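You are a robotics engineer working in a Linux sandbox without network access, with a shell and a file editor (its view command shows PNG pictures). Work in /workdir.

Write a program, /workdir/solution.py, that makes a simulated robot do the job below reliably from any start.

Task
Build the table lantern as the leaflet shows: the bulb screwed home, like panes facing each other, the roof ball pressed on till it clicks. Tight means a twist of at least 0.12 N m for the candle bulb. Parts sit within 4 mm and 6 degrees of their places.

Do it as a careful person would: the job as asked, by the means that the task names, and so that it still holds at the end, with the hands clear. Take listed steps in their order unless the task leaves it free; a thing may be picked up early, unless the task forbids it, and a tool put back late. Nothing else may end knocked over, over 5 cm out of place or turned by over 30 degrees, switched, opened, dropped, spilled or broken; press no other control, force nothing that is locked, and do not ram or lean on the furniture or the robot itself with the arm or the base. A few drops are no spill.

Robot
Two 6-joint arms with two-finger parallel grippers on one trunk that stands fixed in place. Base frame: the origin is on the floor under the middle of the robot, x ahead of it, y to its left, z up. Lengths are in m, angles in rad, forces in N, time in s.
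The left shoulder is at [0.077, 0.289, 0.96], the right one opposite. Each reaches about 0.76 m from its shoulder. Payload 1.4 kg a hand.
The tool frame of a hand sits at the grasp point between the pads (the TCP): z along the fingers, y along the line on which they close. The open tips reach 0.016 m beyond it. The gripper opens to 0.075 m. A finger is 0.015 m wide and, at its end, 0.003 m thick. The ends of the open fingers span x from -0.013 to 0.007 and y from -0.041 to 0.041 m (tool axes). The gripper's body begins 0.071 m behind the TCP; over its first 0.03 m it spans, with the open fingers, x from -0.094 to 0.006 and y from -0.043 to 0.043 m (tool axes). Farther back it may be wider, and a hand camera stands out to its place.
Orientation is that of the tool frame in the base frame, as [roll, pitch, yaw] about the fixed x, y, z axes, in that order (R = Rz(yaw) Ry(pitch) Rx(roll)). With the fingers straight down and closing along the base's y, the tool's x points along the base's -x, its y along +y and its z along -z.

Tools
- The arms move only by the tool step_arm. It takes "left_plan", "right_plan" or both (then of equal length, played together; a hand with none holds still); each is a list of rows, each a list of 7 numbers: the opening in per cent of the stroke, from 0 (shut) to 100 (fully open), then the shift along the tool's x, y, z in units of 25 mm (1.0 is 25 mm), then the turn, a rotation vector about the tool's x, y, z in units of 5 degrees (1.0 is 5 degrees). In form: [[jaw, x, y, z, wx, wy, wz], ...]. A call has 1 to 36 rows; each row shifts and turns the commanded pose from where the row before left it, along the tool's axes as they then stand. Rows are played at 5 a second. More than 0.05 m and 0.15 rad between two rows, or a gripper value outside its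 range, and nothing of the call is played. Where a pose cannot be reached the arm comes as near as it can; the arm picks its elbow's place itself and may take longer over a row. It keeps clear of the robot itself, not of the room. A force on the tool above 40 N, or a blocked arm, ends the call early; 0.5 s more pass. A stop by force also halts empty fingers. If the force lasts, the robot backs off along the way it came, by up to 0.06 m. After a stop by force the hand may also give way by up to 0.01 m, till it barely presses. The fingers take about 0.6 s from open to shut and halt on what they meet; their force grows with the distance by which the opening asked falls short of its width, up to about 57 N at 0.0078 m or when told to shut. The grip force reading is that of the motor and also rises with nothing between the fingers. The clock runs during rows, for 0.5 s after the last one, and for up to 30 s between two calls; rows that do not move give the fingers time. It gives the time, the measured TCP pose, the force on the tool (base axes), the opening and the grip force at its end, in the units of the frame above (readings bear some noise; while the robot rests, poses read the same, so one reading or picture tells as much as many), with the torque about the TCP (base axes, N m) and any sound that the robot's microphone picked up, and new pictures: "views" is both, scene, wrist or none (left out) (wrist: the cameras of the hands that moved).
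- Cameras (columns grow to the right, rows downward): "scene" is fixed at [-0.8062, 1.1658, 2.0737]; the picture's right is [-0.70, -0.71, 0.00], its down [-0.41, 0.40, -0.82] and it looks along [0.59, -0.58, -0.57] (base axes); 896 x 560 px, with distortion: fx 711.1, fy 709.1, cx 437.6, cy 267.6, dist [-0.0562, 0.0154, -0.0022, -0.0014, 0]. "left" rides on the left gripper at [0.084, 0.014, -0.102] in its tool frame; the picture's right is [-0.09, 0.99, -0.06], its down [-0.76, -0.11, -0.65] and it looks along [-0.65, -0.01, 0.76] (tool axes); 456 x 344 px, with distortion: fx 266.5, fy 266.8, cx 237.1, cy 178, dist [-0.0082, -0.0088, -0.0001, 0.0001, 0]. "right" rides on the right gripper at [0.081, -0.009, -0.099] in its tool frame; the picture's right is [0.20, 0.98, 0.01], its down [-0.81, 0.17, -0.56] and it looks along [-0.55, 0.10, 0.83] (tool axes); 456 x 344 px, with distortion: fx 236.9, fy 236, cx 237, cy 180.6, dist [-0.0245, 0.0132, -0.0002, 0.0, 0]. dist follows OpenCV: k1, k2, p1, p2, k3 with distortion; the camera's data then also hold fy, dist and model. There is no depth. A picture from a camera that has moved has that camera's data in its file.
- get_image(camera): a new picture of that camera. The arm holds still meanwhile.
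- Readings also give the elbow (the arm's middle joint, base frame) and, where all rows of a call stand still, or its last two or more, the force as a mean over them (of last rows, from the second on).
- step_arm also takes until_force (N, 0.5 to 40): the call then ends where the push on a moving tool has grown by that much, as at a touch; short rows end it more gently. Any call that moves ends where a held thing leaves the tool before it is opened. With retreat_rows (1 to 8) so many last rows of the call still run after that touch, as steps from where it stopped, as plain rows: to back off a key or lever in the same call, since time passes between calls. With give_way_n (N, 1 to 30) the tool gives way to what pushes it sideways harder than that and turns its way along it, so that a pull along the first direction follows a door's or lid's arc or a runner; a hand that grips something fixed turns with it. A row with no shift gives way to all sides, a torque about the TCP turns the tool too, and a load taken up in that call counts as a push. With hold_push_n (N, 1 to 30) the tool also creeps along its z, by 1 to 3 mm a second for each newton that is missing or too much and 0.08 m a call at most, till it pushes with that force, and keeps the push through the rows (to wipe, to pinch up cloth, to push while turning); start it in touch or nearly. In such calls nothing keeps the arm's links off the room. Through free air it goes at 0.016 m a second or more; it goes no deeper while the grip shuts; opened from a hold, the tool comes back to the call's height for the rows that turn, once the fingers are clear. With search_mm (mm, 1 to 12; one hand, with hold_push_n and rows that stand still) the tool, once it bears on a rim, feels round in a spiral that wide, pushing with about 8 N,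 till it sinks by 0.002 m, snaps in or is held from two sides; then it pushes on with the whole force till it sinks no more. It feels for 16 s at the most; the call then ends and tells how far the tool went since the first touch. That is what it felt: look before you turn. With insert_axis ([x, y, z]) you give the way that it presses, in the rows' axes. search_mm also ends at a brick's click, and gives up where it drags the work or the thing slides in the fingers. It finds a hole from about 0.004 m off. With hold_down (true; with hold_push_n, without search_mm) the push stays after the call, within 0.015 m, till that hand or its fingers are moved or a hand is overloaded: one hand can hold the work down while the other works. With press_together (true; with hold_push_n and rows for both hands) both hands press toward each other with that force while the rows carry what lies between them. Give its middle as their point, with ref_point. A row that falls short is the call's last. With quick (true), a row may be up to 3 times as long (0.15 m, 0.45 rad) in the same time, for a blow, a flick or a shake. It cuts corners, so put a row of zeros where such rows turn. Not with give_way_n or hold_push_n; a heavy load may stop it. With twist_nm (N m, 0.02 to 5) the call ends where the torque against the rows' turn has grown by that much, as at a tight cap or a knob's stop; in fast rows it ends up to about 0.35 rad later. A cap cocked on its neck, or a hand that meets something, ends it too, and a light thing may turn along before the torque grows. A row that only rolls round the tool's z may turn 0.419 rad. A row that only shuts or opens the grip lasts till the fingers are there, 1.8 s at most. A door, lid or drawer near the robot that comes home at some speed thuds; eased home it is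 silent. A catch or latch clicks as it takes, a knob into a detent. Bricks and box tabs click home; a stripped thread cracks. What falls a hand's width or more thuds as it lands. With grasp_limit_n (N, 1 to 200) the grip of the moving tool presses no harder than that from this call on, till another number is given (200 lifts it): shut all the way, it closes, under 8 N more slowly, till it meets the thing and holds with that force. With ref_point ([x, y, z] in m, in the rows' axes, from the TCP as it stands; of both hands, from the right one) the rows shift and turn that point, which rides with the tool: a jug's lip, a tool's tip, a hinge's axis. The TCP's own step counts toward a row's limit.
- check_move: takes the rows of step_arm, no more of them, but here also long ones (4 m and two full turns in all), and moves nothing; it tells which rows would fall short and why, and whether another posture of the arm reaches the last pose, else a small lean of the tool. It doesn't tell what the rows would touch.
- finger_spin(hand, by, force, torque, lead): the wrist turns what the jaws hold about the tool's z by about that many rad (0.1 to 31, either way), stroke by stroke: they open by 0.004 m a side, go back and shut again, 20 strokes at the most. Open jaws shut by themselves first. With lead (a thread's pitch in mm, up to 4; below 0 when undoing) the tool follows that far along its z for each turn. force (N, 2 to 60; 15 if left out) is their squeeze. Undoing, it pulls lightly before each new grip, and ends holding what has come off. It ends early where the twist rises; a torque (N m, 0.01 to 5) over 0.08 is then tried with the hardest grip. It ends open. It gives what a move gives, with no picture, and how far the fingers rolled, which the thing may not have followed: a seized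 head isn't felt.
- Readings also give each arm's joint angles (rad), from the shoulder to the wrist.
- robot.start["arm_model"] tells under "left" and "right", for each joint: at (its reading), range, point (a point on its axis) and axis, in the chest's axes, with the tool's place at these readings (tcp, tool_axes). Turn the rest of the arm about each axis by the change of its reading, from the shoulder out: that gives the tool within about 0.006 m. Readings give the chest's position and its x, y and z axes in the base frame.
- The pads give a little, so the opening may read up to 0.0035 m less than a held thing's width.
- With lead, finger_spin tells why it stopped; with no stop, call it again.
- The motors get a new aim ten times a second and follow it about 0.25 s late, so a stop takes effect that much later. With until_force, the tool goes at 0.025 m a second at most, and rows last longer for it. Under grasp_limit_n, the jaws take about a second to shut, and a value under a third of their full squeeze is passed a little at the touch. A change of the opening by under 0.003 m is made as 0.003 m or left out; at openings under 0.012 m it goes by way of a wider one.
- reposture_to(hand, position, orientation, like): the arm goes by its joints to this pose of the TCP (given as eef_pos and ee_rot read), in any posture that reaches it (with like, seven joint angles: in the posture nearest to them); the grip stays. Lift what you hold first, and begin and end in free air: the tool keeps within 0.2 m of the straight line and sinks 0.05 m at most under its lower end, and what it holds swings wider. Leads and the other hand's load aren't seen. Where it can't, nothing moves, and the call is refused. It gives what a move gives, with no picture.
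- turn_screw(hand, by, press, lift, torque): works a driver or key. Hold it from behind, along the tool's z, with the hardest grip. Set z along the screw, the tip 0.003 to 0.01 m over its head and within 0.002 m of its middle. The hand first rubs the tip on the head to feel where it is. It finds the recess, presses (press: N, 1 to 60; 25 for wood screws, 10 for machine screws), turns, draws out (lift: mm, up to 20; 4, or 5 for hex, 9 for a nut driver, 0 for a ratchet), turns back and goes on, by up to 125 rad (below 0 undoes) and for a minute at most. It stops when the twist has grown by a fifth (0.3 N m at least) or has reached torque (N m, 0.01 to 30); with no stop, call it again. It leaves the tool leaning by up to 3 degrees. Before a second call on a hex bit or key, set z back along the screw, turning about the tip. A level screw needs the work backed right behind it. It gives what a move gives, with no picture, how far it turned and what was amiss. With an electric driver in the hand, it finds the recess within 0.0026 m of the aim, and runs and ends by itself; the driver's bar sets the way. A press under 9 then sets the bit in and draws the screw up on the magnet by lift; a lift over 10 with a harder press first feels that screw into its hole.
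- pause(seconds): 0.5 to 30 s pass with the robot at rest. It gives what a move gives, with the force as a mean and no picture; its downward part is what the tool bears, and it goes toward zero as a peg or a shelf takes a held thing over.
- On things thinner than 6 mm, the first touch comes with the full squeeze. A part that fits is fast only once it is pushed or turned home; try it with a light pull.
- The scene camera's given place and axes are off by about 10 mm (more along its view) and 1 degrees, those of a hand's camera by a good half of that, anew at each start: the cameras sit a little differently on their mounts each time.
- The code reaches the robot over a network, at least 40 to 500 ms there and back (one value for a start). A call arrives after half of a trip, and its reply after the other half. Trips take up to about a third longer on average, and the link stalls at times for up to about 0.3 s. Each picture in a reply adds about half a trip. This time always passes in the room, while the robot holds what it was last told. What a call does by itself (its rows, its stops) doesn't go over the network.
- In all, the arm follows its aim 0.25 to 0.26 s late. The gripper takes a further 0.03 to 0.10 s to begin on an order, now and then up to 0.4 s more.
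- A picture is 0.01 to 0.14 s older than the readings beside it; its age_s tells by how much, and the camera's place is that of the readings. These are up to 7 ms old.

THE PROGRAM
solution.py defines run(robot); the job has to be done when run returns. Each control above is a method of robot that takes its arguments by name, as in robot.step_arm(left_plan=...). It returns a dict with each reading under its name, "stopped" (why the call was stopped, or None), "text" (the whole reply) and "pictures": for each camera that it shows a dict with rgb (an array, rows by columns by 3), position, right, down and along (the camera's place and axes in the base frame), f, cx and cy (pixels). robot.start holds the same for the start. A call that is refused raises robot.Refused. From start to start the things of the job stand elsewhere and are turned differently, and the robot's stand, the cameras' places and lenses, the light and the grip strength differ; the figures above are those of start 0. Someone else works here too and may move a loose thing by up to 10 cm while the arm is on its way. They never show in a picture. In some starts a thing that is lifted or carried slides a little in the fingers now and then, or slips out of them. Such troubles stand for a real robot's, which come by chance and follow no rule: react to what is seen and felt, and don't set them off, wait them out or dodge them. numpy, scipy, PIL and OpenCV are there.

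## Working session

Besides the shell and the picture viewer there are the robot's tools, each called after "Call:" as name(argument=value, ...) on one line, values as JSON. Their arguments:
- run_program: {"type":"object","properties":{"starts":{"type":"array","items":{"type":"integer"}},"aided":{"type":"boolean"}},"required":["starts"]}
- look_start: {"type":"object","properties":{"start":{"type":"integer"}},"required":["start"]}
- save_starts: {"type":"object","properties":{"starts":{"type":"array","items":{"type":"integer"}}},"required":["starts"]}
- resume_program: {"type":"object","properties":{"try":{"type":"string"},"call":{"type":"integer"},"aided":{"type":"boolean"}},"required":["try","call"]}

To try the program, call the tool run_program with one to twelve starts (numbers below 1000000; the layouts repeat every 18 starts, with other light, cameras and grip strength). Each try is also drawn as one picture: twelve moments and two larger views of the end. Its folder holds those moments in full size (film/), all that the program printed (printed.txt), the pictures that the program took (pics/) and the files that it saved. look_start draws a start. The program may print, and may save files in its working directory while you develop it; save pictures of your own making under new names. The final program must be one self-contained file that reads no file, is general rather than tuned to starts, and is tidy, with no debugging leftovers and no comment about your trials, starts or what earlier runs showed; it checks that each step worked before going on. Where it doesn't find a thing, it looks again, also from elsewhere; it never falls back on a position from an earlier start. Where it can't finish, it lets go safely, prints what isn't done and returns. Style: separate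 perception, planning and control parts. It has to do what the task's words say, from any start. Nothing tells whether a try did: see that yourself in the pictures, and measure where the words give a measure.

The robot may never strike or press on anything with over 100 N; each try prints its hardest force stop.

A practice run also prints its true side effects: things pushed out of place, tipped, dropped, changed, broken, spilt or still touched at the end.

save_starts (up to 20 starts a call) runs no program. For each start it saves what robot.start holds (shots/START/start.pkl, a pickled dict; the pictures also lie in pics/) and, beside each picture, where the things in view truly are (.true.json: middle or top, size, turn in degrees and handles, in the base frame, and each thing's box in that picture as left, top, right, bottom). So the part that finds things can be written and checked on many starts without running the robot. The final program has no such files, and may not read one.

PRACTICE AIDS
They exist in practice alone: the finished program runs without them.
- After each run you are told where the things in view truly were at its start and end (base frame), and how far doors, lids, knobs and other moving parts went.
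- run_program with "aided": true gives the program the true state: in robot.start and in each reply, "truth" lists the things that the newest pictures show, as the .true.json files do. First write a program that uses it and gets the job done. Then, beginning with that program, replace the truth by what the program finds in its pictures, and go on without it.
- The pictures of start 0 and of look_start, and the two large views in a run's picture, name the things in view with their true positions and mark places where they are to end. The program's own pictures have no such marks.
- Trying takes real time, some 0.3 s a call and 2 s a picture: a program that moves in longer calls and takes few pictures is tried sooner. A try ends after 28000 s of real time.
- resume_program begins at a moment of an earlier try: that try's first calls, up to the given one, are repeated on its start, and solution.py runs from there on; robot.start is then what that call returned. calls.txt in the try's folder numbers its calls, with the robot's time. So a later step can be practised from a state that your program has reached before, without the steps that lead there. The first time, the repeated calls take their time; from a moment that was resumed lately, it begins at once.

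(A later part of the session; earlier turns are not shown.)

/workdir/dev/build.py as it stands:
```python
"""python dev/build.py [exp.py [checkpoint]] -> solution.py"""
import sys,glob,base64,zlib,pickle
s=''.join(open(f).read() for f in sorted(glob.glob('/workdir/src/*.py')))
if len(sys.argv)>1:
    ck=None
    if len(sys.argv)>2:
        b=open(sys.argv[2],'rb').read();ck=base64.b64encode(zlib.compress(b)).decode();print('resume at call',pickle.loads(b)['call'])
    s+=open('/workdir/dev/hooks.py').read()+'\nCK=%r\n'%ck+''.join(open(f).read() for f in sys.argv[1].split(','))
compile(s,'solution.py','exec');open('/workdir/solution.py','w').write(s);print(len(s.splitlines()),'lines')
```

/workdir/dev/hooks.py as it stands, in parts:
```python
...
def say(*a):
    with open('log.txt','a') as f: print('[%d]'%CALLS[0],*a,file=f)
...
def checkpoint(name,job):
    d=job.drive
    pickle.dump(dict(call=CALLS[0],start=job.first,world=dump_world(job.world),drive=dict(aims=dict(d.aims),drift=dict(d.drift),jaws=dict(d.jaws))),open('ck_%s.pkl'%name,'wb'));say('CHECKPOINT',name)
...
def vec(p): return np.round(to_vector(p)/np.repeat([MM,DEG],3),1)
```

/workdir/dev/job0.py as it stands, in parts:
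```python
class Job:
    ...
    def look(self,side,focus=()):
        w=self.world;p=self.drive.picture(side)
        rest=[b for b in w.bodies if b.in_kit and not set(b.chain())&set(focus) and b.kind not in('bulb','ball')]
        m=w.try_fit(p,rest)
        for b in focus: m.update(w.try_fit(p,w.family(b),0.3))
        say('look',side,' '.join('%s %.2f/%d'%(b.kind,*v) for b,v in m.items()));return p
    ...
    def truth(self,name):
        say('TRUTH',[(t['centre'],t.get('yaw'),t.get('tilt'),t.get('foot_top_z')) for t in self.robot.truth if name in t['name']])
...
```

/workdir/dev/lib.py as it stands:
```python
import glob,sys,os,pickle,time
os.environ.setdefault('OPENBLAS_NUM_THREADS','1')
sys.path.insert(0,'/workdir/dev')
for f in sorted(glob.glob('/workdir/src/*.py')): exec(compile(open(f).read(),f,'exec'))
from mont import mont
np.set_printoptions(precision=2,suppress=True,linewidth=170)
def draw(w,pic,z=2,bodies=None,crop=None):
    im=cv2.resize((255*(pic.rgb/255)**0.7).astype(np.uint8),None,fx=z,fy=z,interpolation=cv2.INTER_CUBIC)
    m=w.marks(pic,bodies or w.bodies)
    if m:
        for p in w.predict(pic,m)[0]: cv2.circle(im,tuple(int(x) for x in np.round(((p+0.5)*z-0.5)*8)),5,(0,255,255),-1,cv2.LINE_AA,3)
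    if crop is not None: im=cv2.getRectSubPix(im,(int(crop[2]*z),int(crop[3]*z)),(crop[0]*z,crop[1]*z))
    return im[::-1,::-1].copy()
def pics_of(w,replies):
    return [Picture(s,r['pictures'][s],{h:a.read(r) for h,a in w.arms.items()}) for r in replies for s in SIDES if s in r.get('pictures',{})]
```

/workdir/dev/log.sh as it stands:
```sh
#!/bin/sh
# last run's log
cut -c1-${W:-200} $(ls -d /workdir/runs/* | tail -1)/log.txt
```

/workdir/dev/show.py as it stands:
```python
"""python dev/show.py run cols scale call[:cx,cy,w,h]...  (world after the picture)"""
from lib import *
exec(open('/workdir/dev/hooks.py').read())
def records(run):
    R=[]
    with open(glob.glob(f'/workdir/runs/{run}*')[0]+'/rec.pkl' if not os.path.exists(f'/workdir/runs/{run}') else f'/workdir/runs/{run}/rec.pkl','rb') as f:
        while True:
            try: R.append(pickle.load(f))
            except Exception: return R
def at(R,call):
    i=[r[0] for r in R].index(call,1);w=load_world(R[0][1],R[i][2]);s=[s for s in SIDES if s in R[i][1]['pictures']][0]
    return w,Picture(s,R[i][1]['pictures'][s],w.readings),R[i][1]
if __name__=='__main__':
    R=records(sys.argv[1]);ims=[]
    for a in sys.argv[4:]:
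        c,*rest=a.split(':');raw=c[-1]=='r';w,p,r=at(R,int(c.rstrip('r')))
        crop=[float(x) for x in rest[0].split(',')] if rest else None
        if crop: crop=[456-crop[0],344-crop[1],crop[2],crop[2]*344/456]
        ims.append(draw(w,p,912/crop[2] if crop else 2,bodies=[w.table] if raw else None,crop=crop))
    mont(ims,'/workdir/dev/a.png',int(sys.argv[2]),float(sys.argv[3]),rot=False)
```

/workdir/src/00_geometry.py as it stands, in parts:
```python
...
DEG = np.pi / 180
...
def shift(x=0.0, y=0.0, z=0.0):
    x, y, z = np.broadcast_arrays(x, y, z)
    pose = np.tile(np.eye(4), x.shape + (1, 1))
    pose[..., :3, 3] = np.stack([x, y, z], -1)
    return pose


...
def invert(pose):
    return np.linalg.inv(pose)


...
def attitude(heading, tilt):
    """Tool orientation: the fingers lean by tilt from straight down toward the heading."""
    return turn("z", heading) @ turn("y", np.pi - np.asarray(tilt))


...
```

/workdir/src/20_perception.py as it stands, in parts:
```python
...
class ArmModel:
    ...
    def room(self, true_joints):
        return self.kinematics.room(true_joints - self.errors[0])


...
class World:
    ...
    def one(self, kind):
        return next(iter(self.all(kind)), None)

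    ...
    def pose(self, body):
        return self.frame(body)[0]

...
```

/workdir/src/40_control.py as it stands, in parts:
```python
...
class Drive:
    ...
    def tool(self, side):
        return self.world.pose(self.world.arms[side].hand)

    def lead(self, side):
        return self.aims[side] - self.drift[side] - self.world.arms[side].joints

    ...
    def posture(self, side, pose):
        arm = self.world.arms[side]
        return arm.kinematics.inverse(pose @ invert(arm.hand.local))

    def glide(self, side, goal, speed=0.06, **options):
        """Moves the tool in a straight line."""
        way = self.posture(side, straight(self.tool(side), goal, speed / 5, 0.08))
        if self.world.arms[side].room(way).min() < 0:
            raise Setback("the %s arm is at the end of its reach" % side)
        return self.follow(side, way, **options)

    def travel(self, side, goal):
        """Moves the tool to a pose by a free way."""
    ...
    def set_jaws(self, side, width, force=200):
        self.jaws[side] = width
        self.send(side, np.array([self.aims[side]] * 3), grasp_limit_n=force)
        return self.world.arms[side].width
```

```bash
cd /workdir; W=400 dev/log.sh | sed 's/look \([a-z]*\) .* \(bulb.*\)/look \1 \2/'
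```

```text
[100]    . step_arm l 5  t310 [348.9 -23.2 861.1] [-6.0, 4.5, -0.5] [0.02, -0.03, 0.02] w31.4 13.3
[101] look left bulb 0.10/32
[102] look right bulb 0.54/22
[102] hover err [-1.3 -0.4  2.8 -0.6  0.5  0.1] lead [ -4.87  26.66 -24.35  13.94  -5.27  -6.99]
[103]    . step_arm l 5  t313 [349.6 -23.7 859.9] [-1.9, 1.5, 0.1] [0.05, -0.06, 0.03] w31.4 12.3
[104] look left bulb 0.13/32
[105] look right bulb 0.71/21
[105] hover err [-1.5 -0.9  1.6 -0.2  0.1  0.1] lead [-4.89 15.89 -3.42  1.38 -5.87 -7.36]
[106]    . step_arm l 5  t316 [349.4 -22.5 858.8] [4.2, -4.2, -0.2] [0.04, -0.02, -0.01] w31.4 13.5
[107] look left bulb 0.21/30
[108] look right bulb 0.58/22
[108] hover err [-0.1  0.   0.   0.1 -0.1  0.2] lead [-2.59 -9.36  9.8  -5.98 -2.81 -9.08]
[109]    . step_arm l 6  t319 [349.7 -23.9 851.8] [0.2, -0.6, 0.4] [0.05, -0.01, 0.02] w31.4 13.4
[109] at [-1.6 -0.1 -2.5 -0.2  0.1 -0.1]
[110]    . step_arm l 6  t321 [347.8 -22.  841.1] [-3.2, 1.4, 0.4] [0.02, 0.0, 0.03] w31.7 13.9
[110] at [  1.    1.9 -12.9   0.5  -0.1   0.1]
[111]    . step_arm l 6  t323 [346.8 -23.4 840.4] [1.4, -0.1, 3.9] [0.06, 0.05, 0.02] w31.4 13.4
[111] at [ -0.4   2.8 -13.6   0.3  -0.1  -0.2]
[112] look right bulb 0.38/20
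[112] TRUTH [([0.351, -0.014, 0.827], -167.0, 0, [0.785, 0.869])]
[113]    . step_arm l 5  t326 [346.8 -23.4 840.4] [1.0, -1.3, 4.2] [0.02, -0.01, 0.0] w31.4 13.6
[114]    . step_arm l 3  t327 [346.2 -23.2 841.4] [-4.4, 3.7, -1.6] [0.05, 0.05, -0.01] w31.4 13.4
[115]    . step_arm l 3 {'grasp_limit_n': 200} t329 [347.7 -24.6 843.5] [1.6, -1.0, 0.5] [0.04, 0.03, -0.01] w44.5 0.1
[116] look right bulb 0.56/21
[116] TRUTH [([0.351, -0.014, 0.827], -167.0, 0, [0.785, 0.869])]
[117]    . step_arm l 5  t331 [347.1 -23.2 841.4] [-0.2, 0.6, -0.7] [-0.02, -0.01, -0.03] w44.5 0.1
[117] err [ 1.5  0.6  0.2 -0.2  0.3  0. ]
[118]    . step_arm l 5  t333 [350.4 -25.1 842.8] [2.5, -1.4, -0.2] [0.03, 0.01, -0.01] w44.5 0.3
[118] err [-1.6 -1.2 -1.1  0.3 -0.3 -0. ]
[119]    . step_arm l 5  t335 [347.2 -22.3 840.8] [0.4, 1.0, -0.4] [-0.01, -0.05, -0.01] w44.5 0.1
[119] err [ 1.5  1.4  0.7 -0.3  0.3 -0. ]
[119] CHECKPOINT spin
[120]    . finger_spin l 0 {'by': 8, 'force': 10, 'torque': 0.2, 'lead': 2.8} t395 [345.8 -26.1 851.5] [0.5, -0.4, 1.4] [-0.01, 0.09, 0.02] w74.6 0.0 fingers rolled: 1.082 strokes: 3
[120] err [ -1.3  -3.1  -8.9  -0.1   1.5 105.7]
[121] look right bulb 0.50/31
[121] TRUTH [([0.351, -0.014, 0.827], 134.0, 0, [0.785, 0.869])]
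[121] TRUTH [([0.351, -0.014, 0.767], -2.0, 0, [0.738, 0.796])]
[122]    . finger_spin l 0 {'by': 8, 'force': 10, 'torque': 0.2, 'lead': 2.8} t465 [348.2 -23.  812.8] [0.1, -2.1, 0.0] [0.03, 0.0, 0.2] w74.9 0.0 fingers rolled: 0.733 strokes: 3
[122] err [ -1.1  -1.   31.1  -0.4   0.1 171.5]
[123] look right post rack 0.97/45 post 1.00/3 post 0.77/12 post 0.93/40 pane 0.77/68 pane 0.00/8 frame 0.68/7 plinth 0.91/176
[123] TRUTH [([0.351, -0.015, 0.826], 95.0, 0, [0.784, 0.869])]
[123] TRUTH [([0.351, -0.015, 0.767], -2.0, 0, [0.738, 0.796])]
[124]    . finger_spin l 0 {'by': 8, 'force': 10, 'torque': 0.2, 'lead': 2.8} t471 [347.1 -22.5 812.5] [0.4, -1.8, 0.3] [-0.13, -0.03, 0.16] w29.4 12.9 fingers rolled: 0.0 strokes: 0 stopped: the wrist has no room to roll
[124] err [ -0.   -0.8  31.5   0.3  -0.  171.5]
[125] look right bulb 0.42/8
[125] TRUTH [([0.351, -0.015, 0.826], 95.0, 0, [0.784, 0.869])]
[125] TRUTH [([0.351, -0.015, 0.767], -2.0, 0, [0.738, 0.796])]
```

```bash
cd /workdir && python dev/show.py 015 3 0.55 108:230,215,150 107:230,215,200 116r:230,215,150 121r 123r 125r; python - <<'E'
import pickle
f=open('/workdir/runs/015_start0/moves.pkl','rb')
while True:
    try: c,n,k,r,a=pickle.load(f)
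    except EOFError: break
    if c in(119,120): print(r['text'])
E
```

```text
t: 334.7
left_eef_pos: [0.3472, -0.0223, 0.8408]
left_ee_rot: [-3.124, 0.037, -3.112]
left_ft_force: [0.4, 1.0, -0.4]
left_wrist_torque: [-0.01, -0.05, -0.01]
left_gripper_width: 0.0445
left_grip_force: 0.1
left_joint angles: [0.775, 0.792, 0.0, 1.271, 1.04, 1.585, 0.805]
left_elbow: [0.209, 0.1549, 1.1449]
right_eef_pos: [0.3455, -0.1427, 0.8758]
right_ee_rot: [2.971, 1.019, -1.784]
right_ft_force: [-0.2, -0.3, 2.2]
right_wrist_torque: [-0.07, 0.05, 0.0]
right_gripper_width: 0.0
right_grip_force: 43.7
right_joint angles: [0.129, 0.19, 0.0, 2.248, 0.473, 0.559, -1.197]
right_elbow: [0.1289, -0.2911, 1.2191]
left joints allow a turn about the tool's z of: [1.571, -1.222]
chest position: [0.0001, 0.0002, 0.96]
chest axes: [[1.0, 0.0, 0.0], [0.0, 1.0, 0.0], [0.0, 0.0, 1.0]]
t: 395.2
left_eef_pos: [0.3458, -0.0261, 0.8515]
left_ee_rot: [3.111, 0.0, 1.325]
left_ft_force: [0.5, -0.4, 1.4]
left_mean force: [0.58, -0.26, 0.98]
left_wrist_torque: [-0.01, 0.09, 0.02]
left_gripper_width: 0.0746
left_grip_force: 0.0
left_joint angles: [0.937, 0.791, 0.0, 1.236, 1.091, 1.59, -0.88]
left_elbow: [0.1829, 0.133, 1.146]
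right_eef_pos: [0.3454, -0.1427, 0.8757]
right_ee_rot: [2.971, 1.019, -1.784]
right_ft_force: [-0.1, -0.8, 1.7]
right_mean force: [0.06, -0.7, 1.37]
right_wrist_torque: [-0.06, 0.03, -0.02]
right_gripper_width: 0.0
right_grip_force: 43.7
right_joint angles: [0.129, 0.19, 0.0, 2.248, 0.473, 0.559, -1.197]
right_elbow: [0.1289, -0.2911, 1.2191]
chest position: [0.0001, 0.0002, 0.96]
chest axes: [[1.0, 0.0, 0.0], [0.0, 1.0, 0.0], [0.0, 0.0, 1.0]]
fingers rolled: 1.082
strokes: 3
```

View /workdir/dev/a.png

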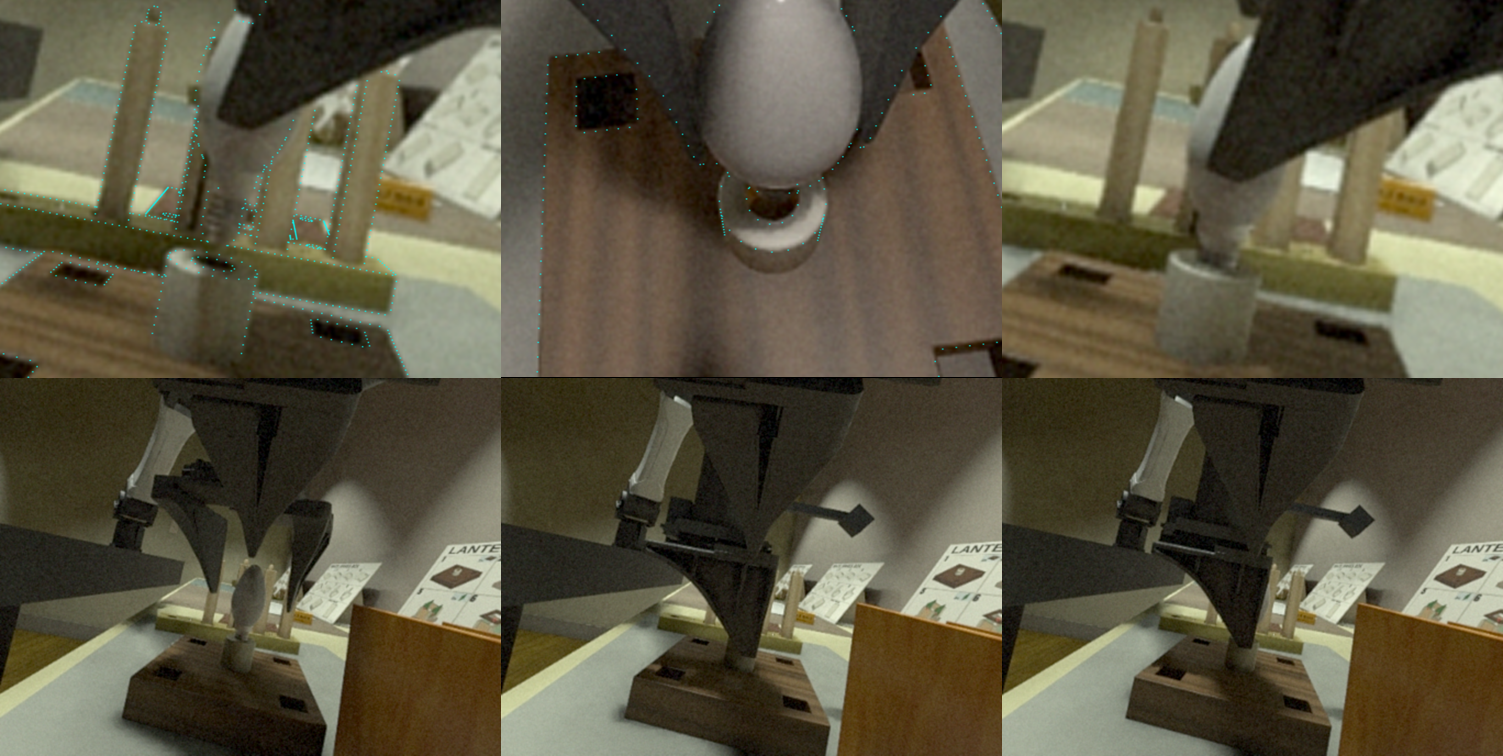

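```bash
cd /workdir && cat > dev/e3.py <<'E'
def experiment(job,w,d):
    b,pl=w.one("bulb"),w.one("plinth")
    d.travel('right',shift(0.26,-0.2,0.95)@attitude(55*DEG,25*DEG))
    C=shift(*w.pose(pl)[:2,3],d.tool('left')[2,3]-0.003)
    H=[h for h in range(-180,180,5) if w.arms['left'].room(d.posture('left',C@attitude(h*DEG,0)))>0.1];say(H[0],H[-1])
    for i in range(9):
        d.glide('left',C@attitude(20*DEG,0));say('err',vec(invert(C@attitude(20*DEG,0))@d.tool('left')))
        d.set_jaws('left',0,10)
        for h in (-20,-60,-100,-140):
            G=C@attitude(h*DEG,0);ok=d.glide('left',G,twist_nm=0.2);say('err',vec(invert(G)@d.tool('left')),d.lead('left')*1e3)
            if not ok: break
        d.set_jaws('left',0.048);job.look('right',[pl]);job.truth('bulb');job.truth('plinth')
        if not ok and job.__dict__.setdefault('stops',[]): break
        if not ok: job.stops.append(1)
    d.glide('left',shift(z=0.07)@d.tool('left'));checkpoint('screwed',job)
E
python dev/build.py dev/job0.py,dev/e3.py runs/015_start0/ck_spin.pkl; python dev/mock.py
```

```text
resume at call 119
1306 lines
mock ok: ane 0.00/53 frame 0.00/7 roof 0.00/104 plinth 0.00/123 bulb 0.00/9
[200] TRUTH []
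[200] TRUTH []
[201]    . step_arm l 8  t230 [343.9 -22.4 919.5] [0, 0, 0] [0, 0, 0] w48.0 0
[201] CHECKPOINT screwed
```

Call:
resume_program(try="015_start0", call=119, aided=true)

```text
start 0: the program ran to its end; ended at 513 s after 59 calls; force stops 0; side effects: none; picture: runs/016_start0/film.png
truly, at the start (base frame, m): lantern plinth middle [0.515, 0.046, 0.767], turned -87.0 degrees; grooved post middle [0.29, 0.185, 0.814], turned -82.0 degrees; grooved post middle [0.335, 0.191, 0.814], turned 8.0 degrees; grooved post middle [0.381, 0.198, 0.814], turned -172.0 degrees; grooved post middle [0.426, 0.205, 0.814], turned -82.0 degrees; lantern pane middle [0.414, -0.176, 0.799], turned -82.0 degrees; lantern pane middle [0.459, -0.169, 0.799], turned -82.0 degrees; lantern pane middle [0.499, -0.163, 0.799], turned -82.0 degrees; lantern pane middle [0.533, -0.158, 0.799], turned -82.0 degrees; top frame middle [0.337, -0.049, 0.745], turned -75.0 degrees; copper roof middle [0.332, -0.208, 0.768], turned -73.0 degrees; roof ball middle [0.544, -0.073, 0.748], turned -45.0 degrees; brass foot cup middle [0.466, -0.509, 0.745], turned -66.0 degrees; glazed ball middle [0.481, -0.382, 0.761], turned -35.0 degrees; black neck sleeve middle [0.447, -0.311, 0.746], turned -115.0 degrees; brass-footed lampholder middle [0.582, -0.503, 0.76], turned 94.0 degrees
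truly, at the end (base frame, m): lantern plinth middle [0.351, -0.014, 0.767], turned -3.0 degrees; grooved post middle [0.29, 0.185, 0.814], turned -82.0 degrees; grooved post middle [0.335, 0.191, 0.814], turned 8.0 degrees; grooved post middle [0.381, 0.198, 0.814], turned -172.0 degrees; grooved post middle [0.426, 0.205, 0.814], turned -82.0 degrees; lantern pane middle [0.414, -0.176, 0.799], turned -82.0 degrees; lantern pane middle [0.459, -0.169, 0.799], turned -82.0 degrees; lantern pane middle [0.499, -0.163, 0.799], turned -82.0 degrees; lantern pane middle [0.532, -0.16, 0.799], turned -82.0 degrees; top frame middle [0.367, 0.324, 0.745], turned -1.0 degrees; copper roof middle [0.332, -0.208, 0.768], turned -73.0 degrees; candle bulb middle [0.351, -0.014, 0.821], turned 33.0 degrees; roof ball middle [0.544, -0.073, 0.748], turned -45.0 degrees; black neck sleeve middle [0.447, -0.311, 0.746], turned -115.0 degrees; glazed ball middle [0.481, -0.382, 0.761], turned -35.0 degrees; leaflet middle [0.736, 0.072, 0.871], turned -77.0 degrees
```

```bash
cd /workdir; W=300 dev/log.sh | grep -v look | sed "s/step_arm l//; s/{'twist_nm': 0.2}//; s/{'grasp_limit_n': //" | cut -c1-220
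```

```text
[120]    . step_arm r 26  t341 [ 252.9 -206.   944.1] [0.7, -0.2, -1.6] [0.06, -0.04, 0.04] w0.0 44.4
[120] -165 65
[121]    .  7  t343 [347.1 -22.7 837. ] [-0.8, 0.6, -1.0] [-0.02, 0.0, -0.04] w44.5 0.1
[121] err [ 1.4  2.3  0.9 -0.4  0.6 -0.2]
[122]    .  3 10} t345 [348.6 -24.1 837.6] [1.2, -1.0, 1.0] [0.03, 0.01, -0.01] w32.0 12.5
[123]    .  11  t349 [344.7 -24.  836.8] [-4.4, 5.8, -0.8] [-0.16, 0.06, 0.05] w32.0 13.3
[123] err [ 2.6  0.1  1.   0.2  0.4 -0.3] [  3.73  11.96 -17.79   6.44  10.83  -9.31]
[124]    .  11  t352 [344.1 -22.3 837.2] [-0.3, 1.0, 0.7] [-0.07, 0.02, 0.04] w32.0 13.0
[124] err [ 2.5  0.   0.8  0.1  0.5 -0.3] [ 4.78 -8.85  1.71 -8.41  7.54 -7.82]
[125]    .  11  t355 [344.8 -21.1 838. ] [-1.4, 3.9, -1.8] [0.09, 0.08, 0.03] w32.0 12.5
[125] err [ 2.1 -0.5  0.7  0.   0.3 -0.1] [ 4.57 -6.2  -2.16 -1.65  0.29 -4.86]
[126]    .  11  t359 [346.8 -21.4 838.8] [2.1, -0.4, -0.7] [0.05, 0.1, 0.01] w32.0 12.8
[126] err [ 1.6  0.1  0.9 -0.1  0.2 -0.4] [ 5.55 -9.7   3.71  1.07 -7.51 -8.81]
[127]    .  3 200} t360 [345.5 -20.3 838.5] [1.7, -2.1, -0.8] [0.0, -0.06, 0.02] w48.0 0.1
[128] TRUTH [([0.351, -0.014, 0.826], 33.0, 0, [0.784, 0.868])]
[128] TRUTH [([0.351, -0.014, 0.767], -2.0, 0, [0.738, 0.796])]
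[129]    .  19  t366 [343.5 -23.1 840.3] [-0.3, 0.0, 0.8] [0.08, 0.0, -0.06] w48.0 0.1
[130]    .  18  t370 [348.  -24.4 837.5] [2.6, -3.4, -0.6] [0.01, 0.0, -0.01] w48.0 0.1
[130] err [ 1.   0.6  0.5 -0.3  0.2 -0.2]
[131]    .  3 10} t372 [348.3 -23.9 837.7] [1.6, -2.2, -1.0] [0.07, 0.01, -0.04] w31.7 8.8
[132]    .  11  t377 [344.4 -23.9 836.8] [-3.9, 3.4, -0.1] [-0.06, 0.01, 0.04] w31.7 9.5
[132] err [ 3.   0.3  0.9  0.1  0.3 -0.7] [  3.02  16.51 -24.8   10.74   7.6  -15.42]
[133]    .  11  t380 [344.1 -22.4 837.6] [0.5, 1.3, 0.0] [-0.02, 0.04, 0.06] w31.7 9.7
[133] err [ 2.3 -0.   0.6  0.1  0.3 -0.5] [ 5.12 -5.26 -3.17 -3.63  7.07 -9.81]
[134]    .  11  t383 [345.4 -21.4 838.2] [3.5, -3.9, 0.0] [-0.12, 0.07, 0.05] w31.7 9.6
[134] err [ 2.   0.4  0.6 -0.   0.2 -0.5] [ 6.13 -8.2   2.29 -2.17  2.44 -9.98]
[135]    .  11  t386 [347.6 -21.5 838.6] [3.6, -4.1, 0.4] [0.02, -0.08, 0.06] w31.7 9.4
[135] err [ 2.2  0.4  0.9 -0.1  0.1 -0.5] [  7.71 -10.18   4.88   1.51  -5.45  -8.73]
[136]    .  3 200} t388 [344.4 -18.9 839.3] [0.0, 0.6, -0.9] [0.02, -0.06, 0.04] w47.7 0.1
[137] TRUTH [([0.351, -0.014, 0.825], -126.0, 0, [0.783, 0.867])]
[137] TRUTH [([0.351, -0.014, 0.767], -2.0, 0, [0.738, 0.796])]
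[138]    .  19  t393 [344.8 -21.4 840.4] [-4.4, 5.9, 0.8] [0.01, -0.02, -0.05] w47.7 0.1
[139]    .  18  t397 [347.8 -22.9 837.5] [-1.0, 1.1, -1.2] [-0.02, -0.05, -0.03] w47.7 0.1
[139] err [ 0.7  2.3  0.4 -0.4  0.1 -0.1]
[140]    .  3 10} t400 [348.7 -23.9 838.2] [1.7, -2.5, -0.5] [0.09, 0.04, -0.05] w32.3 13.6
[141]    .  11  t404 [345.  -24.1 837.2] [-2.7, 3.3, 0.5] [-0.06, -0.01, 0.04] w32.3 12.7
[141] err [ 2.3  0.   0.5  0.3  0.7 -0.6] [  5.27   6.65  -7.    -3.5   12.53 -11.29]
[142]    .  11  t407 [344.7 -22.8 837.9] [5.0, -3.3, -0.3] [-0.04, 0.19, 0.12] w32.3 13.0
[142] err [ 2.   0.3  0.3  0.3  0.2 -0.5] [ 7.05 -4.86 -2.39 -2.99 12.77 -7.8 ]
[143]    .  11  t410 [345.7 -21.7 838.5] [2.7, -3.9, 0.6] [-0.13, -0.06, 0.03] w32.3 13.3
[143] err [ 2.   0.4  0.3  0.2  0.5 -0.9] [  6.45 -14.42  13.77 -13.08   6.21 -15.8 ]
[144]    .  11  t413 [347.5 -21.4 838.7] [2.5, -3.7, 0.8] [-0.19, -0.18, 0.07] w32.3 12.9
[144] err [ 2.2  0.8  1.1  0.   0.1 -0.6] [  7.79 -13.63  10.05  -2.52  -5.5   -8.92]
[145]    .  3 200} t414 [346.8 -20.5 839.5] [2.9, -4.6, -1.4] [0.02, -0.06, 0.05] w48.3 0.2
[146] TRUTH [([0.351, -0.014, 0.824], 75.0, 0, [0.781, 0.866])]
[146] TRUTH [([0.351, -0.014, 0.767], -2.0, 0, [0.738, 0.796])]
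[147]    .  19  t420 [346.3 -24.  840. ] [-0.7, 0.0, 0.6] [0.04, 0.01, -0.05] w48.3 0.1
[148]    .  18  t424 [347.6 -22.6 836.4] [-3.1, 0.8, -1.0] [0.01, -0.08, -0.09] w48.3 0.1
[148] err [ 0.8  2.5  1.7 -0.3  0.4  0.1]
[149]    .  3 10} t427 [349.  -23.9 836.8] [0.9, -2.4, 0.3] [0.08, 0.04, 0.01] w32.3 11.9
[150]    .  11  t431 [345.3 -24.2 835.8] [-3.3, 4.3, 0.5] [-0.04, 0.06, 0.1] w32.3 10.8
[150] err [ 1.9  0.2  1.8  0.3  0.3 -0.4] [  4.72  10.86 -18.59  10.39  10.92  -9.34]
[151]    .  11  t434 [344.8 -23.2 836.5] [4.2, -5.0, 0.0] [-0.11, 0.1, 0.08] w32.3 11.7
[151] err [ 1.6  0.1  1.6  0.1  0.3 -0.6] [  5.36  -8.32  -1.56  -0.86   8.48 -11.78]
[152]    .  11  t437 [345.6 -21.9 837.3] [5.3, -6.7, -1.2] [0.01, -0.03, 0.11] w32.3 11.6
[152] err [ 1.7  0.6  1.6 -0.1  0.1 -0.3] [ 5.88 -7.82 -2.13  4.27  4.19 -6.96]
[153]    .  11  t440 [346.5 -21.6 838. ] [4.5, -4.3, 0.7] [0.05, 0.12, 0.05] w32.3 11.9
[153] err [ 1.3  0.4  1.8 -0.2 -0.  -0.6] [  6.24  -9.72   0.68   7.22  -3.62 -11.98]
[154]    .  3 200} t442 [345.3 -20.7 837.8] [4.2, -2.9, -0.4] [-0.02, -0.05, 0.06] w48.3 0.0
[155] TRUTH [([0.351, -0.014, 0.822], -84.0, 0, [0.78, 0.865])]
[155] TRUTH [([0.351, -0.014, 0.767], -2.0, 0, [0.738, 0.796])]
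[156]    .  19  t447 [344.1 -24.1 839.9] [-0.2, -0.4, 0.4] [0.0, 0.0, -0.06] w48.3 0.0
[157]    .  18  t451 [348.  -23.1 837.5] [1.8, -0.6, -1.3] [-0.02, -0.01, -0.04] w48.3 0.1
[157] err [ 0.4  1.9  0.6 -0.3  0.   0. ]
[158]    .  3 10} t454 [348.5 -24.1 837.8] [1.8, -1.0, -0.5] [-0.07, -0.02, -0.09] w31.7 8.4
[159]    .  11  t458 [344.5 -23.7 837. ] [-3.0, 4.3, 0.3] [-0.03, 0.03, 0.06] w31.7 8.0
[159] err [ 2.9  0.4  0.8  0.2  0.3 -0.3] [  3.59  16.8  -25.02  11.47   9.04  -9.35]
[160]    .  11  t461 [344.5 -22.7 837.6] [2.8, -3.2, -0.7] [-0.08, -0.01, 0.06] w31.7 8.5
[160] err [ 2.   0.2  0.5  0.1  0.3 -0.6] [  5.37  -5.55  -2.13  -3.25   6.58 -12.78]
[161]    .  11  t464 [345.4 -21.9 838.5] [7.1, -7.7, 0.4] [0.03, 0.13, 0.1] w31.7 7.8
[161] err [ 1.7  0.4  0.4 -0.4  0.2 -0.4] [ 4.32 -2.52 -6.95  7.34 -1.81 -9.9 ]
[162]    .  11  t467 [347.4 -21.6 838.7] [3.1, -3.6, 0.3] [-0.05, 0.0, 0.09] w31.7 7.7
[162] err [ 2.   0.7  1.1 -0.6  0.2 -0.5] [ 6.33 -4.64 -5.9  14.63 -7.64 -8.89]
[163]    .  3 200} t469 [346.7 -21.9 838.9] [3.4, -3.6, -0.6] [-0.02, -0.04, 0.03] w47.7 0.1
[164] TRUTH [([0.351, -0.014, 0.821], 116.0, 0, [0.779, 0.863])]
[164] TRUTH [([0.351, -0.014, 0.767], -2.0, 0, [0.738, 0.796])]
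[165]    .  19  t474 [344.4 -23.4 839.4] [-7.5, 8.0, 0.5] [-0.09, 0.02, -0.05] w47.7 0.0
[166]    .  18  t479 [348.1 -23.5 837.2] [4.3, -3.8, -0.5] [0.0, 0.0, -0.03] w47.7 0.0
[166] err [ 0.4  1.4  0.7 -0.4  0.2  0.3]
[167]    .  3 10} t481 [348.  -24.1 837. ] [2.0, -0.7, 0.2] [0.07, 0.02, -0.04] w32.3 12.6
[168]    .  11  t486 [344.5 -23.6 836.3] [-4.7, 4.5, 0.1] [-0.14, -0.06, 0.08] w32.0 12.6
[168] err [ 3.   0.4  1.4  0.3  0.6 -0.3] [  5.12  11.58 -19.14   6.54  13.86  -6.29]
[169]    .  11  t490 [344.7 -22.9 837.1] [2.4, -2.9, -0.1] [-0.04, 0.06, 0.23] w31.7 10.6
[169] err [ 1.8  0.3  1.   0.1  0.2 -1.5] [  7.28  -6.54  -2.15  -1.22  10.06 -25.77]
[170]    .  12  t495 [345.2 -22.7 837.3] [-1.2, 2.5, 0.3] [0.01, 0.11, -0.09] w32.6 10.9 stopped in row 9 (left hand): the torque grew by the amount asked; the commanded pose is now the measured one
[170] err [  1.2   0.4   1.3  -0.4  -0.4 -12.9] [0. 0. 0. 0. 0. 0.]
[171]    .  3 200} t497 [345.3 -23.  837.4] [1.2, -1.3, 0.9] [-0.01, -0.01, -0.05] w48.6 0.1
[172] TRUTH [([0.351, -0.014, 0.821], 34.0, 0, [0.779, 0.863])]
[172] TRUTH [([0.351, -0.014, 0.767], -3.0, 0, [0.738, 0.796])]
[173]    .  26  t503 [347.8 -25.3 835.5] [2.7, -3.1, -0.3] [0.01, 0.02, -0.02] w48.6 0.0
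[173] err [ 1.5 -0.   2.4 -0.6  0.4 -0.1]
[174]    .  3 10} t506 [346.9 -24.8 835.6] [1.2, -1.6, 0.0] [-0.03, 0.0, 0.01] w31.7 7.6
[175]    .  11  t508 [346.9 -25.2 835.3] [0.4, -1.0, 0.6] [0.01, 0.03, -0.05] w32.3 10.1 stopped in row 4 (left hand): the torque grew by the amount asked; the commanded pose is now the measured one
[175] err [  1.5  -0.9   2.7  -0.5   0.7 -32.3] [0. 0. 0. 0. 0. 0.]
[176]    .  3 200} t510 [346.7 -25.  834.8] [2.2, -1.5, 0.8] [0.01, 0.02, 0.01] w48.3 0.1
[177] TRUTH [([0.351, -0.014, 0.821], 33.0, 0, [0.779, 0.863])]
[177] TRUTH [([0.351, -0.014, 0.767], -3.0, 0, [0.738, 0.796])]
[178]    .  8  t513 [344.2 -21.5 900. ] [0.5, 0.4, -1.9] [-0.04, 0.0, -0.01] w48.3 0.1
[178] CHECKPOINT screwed
```

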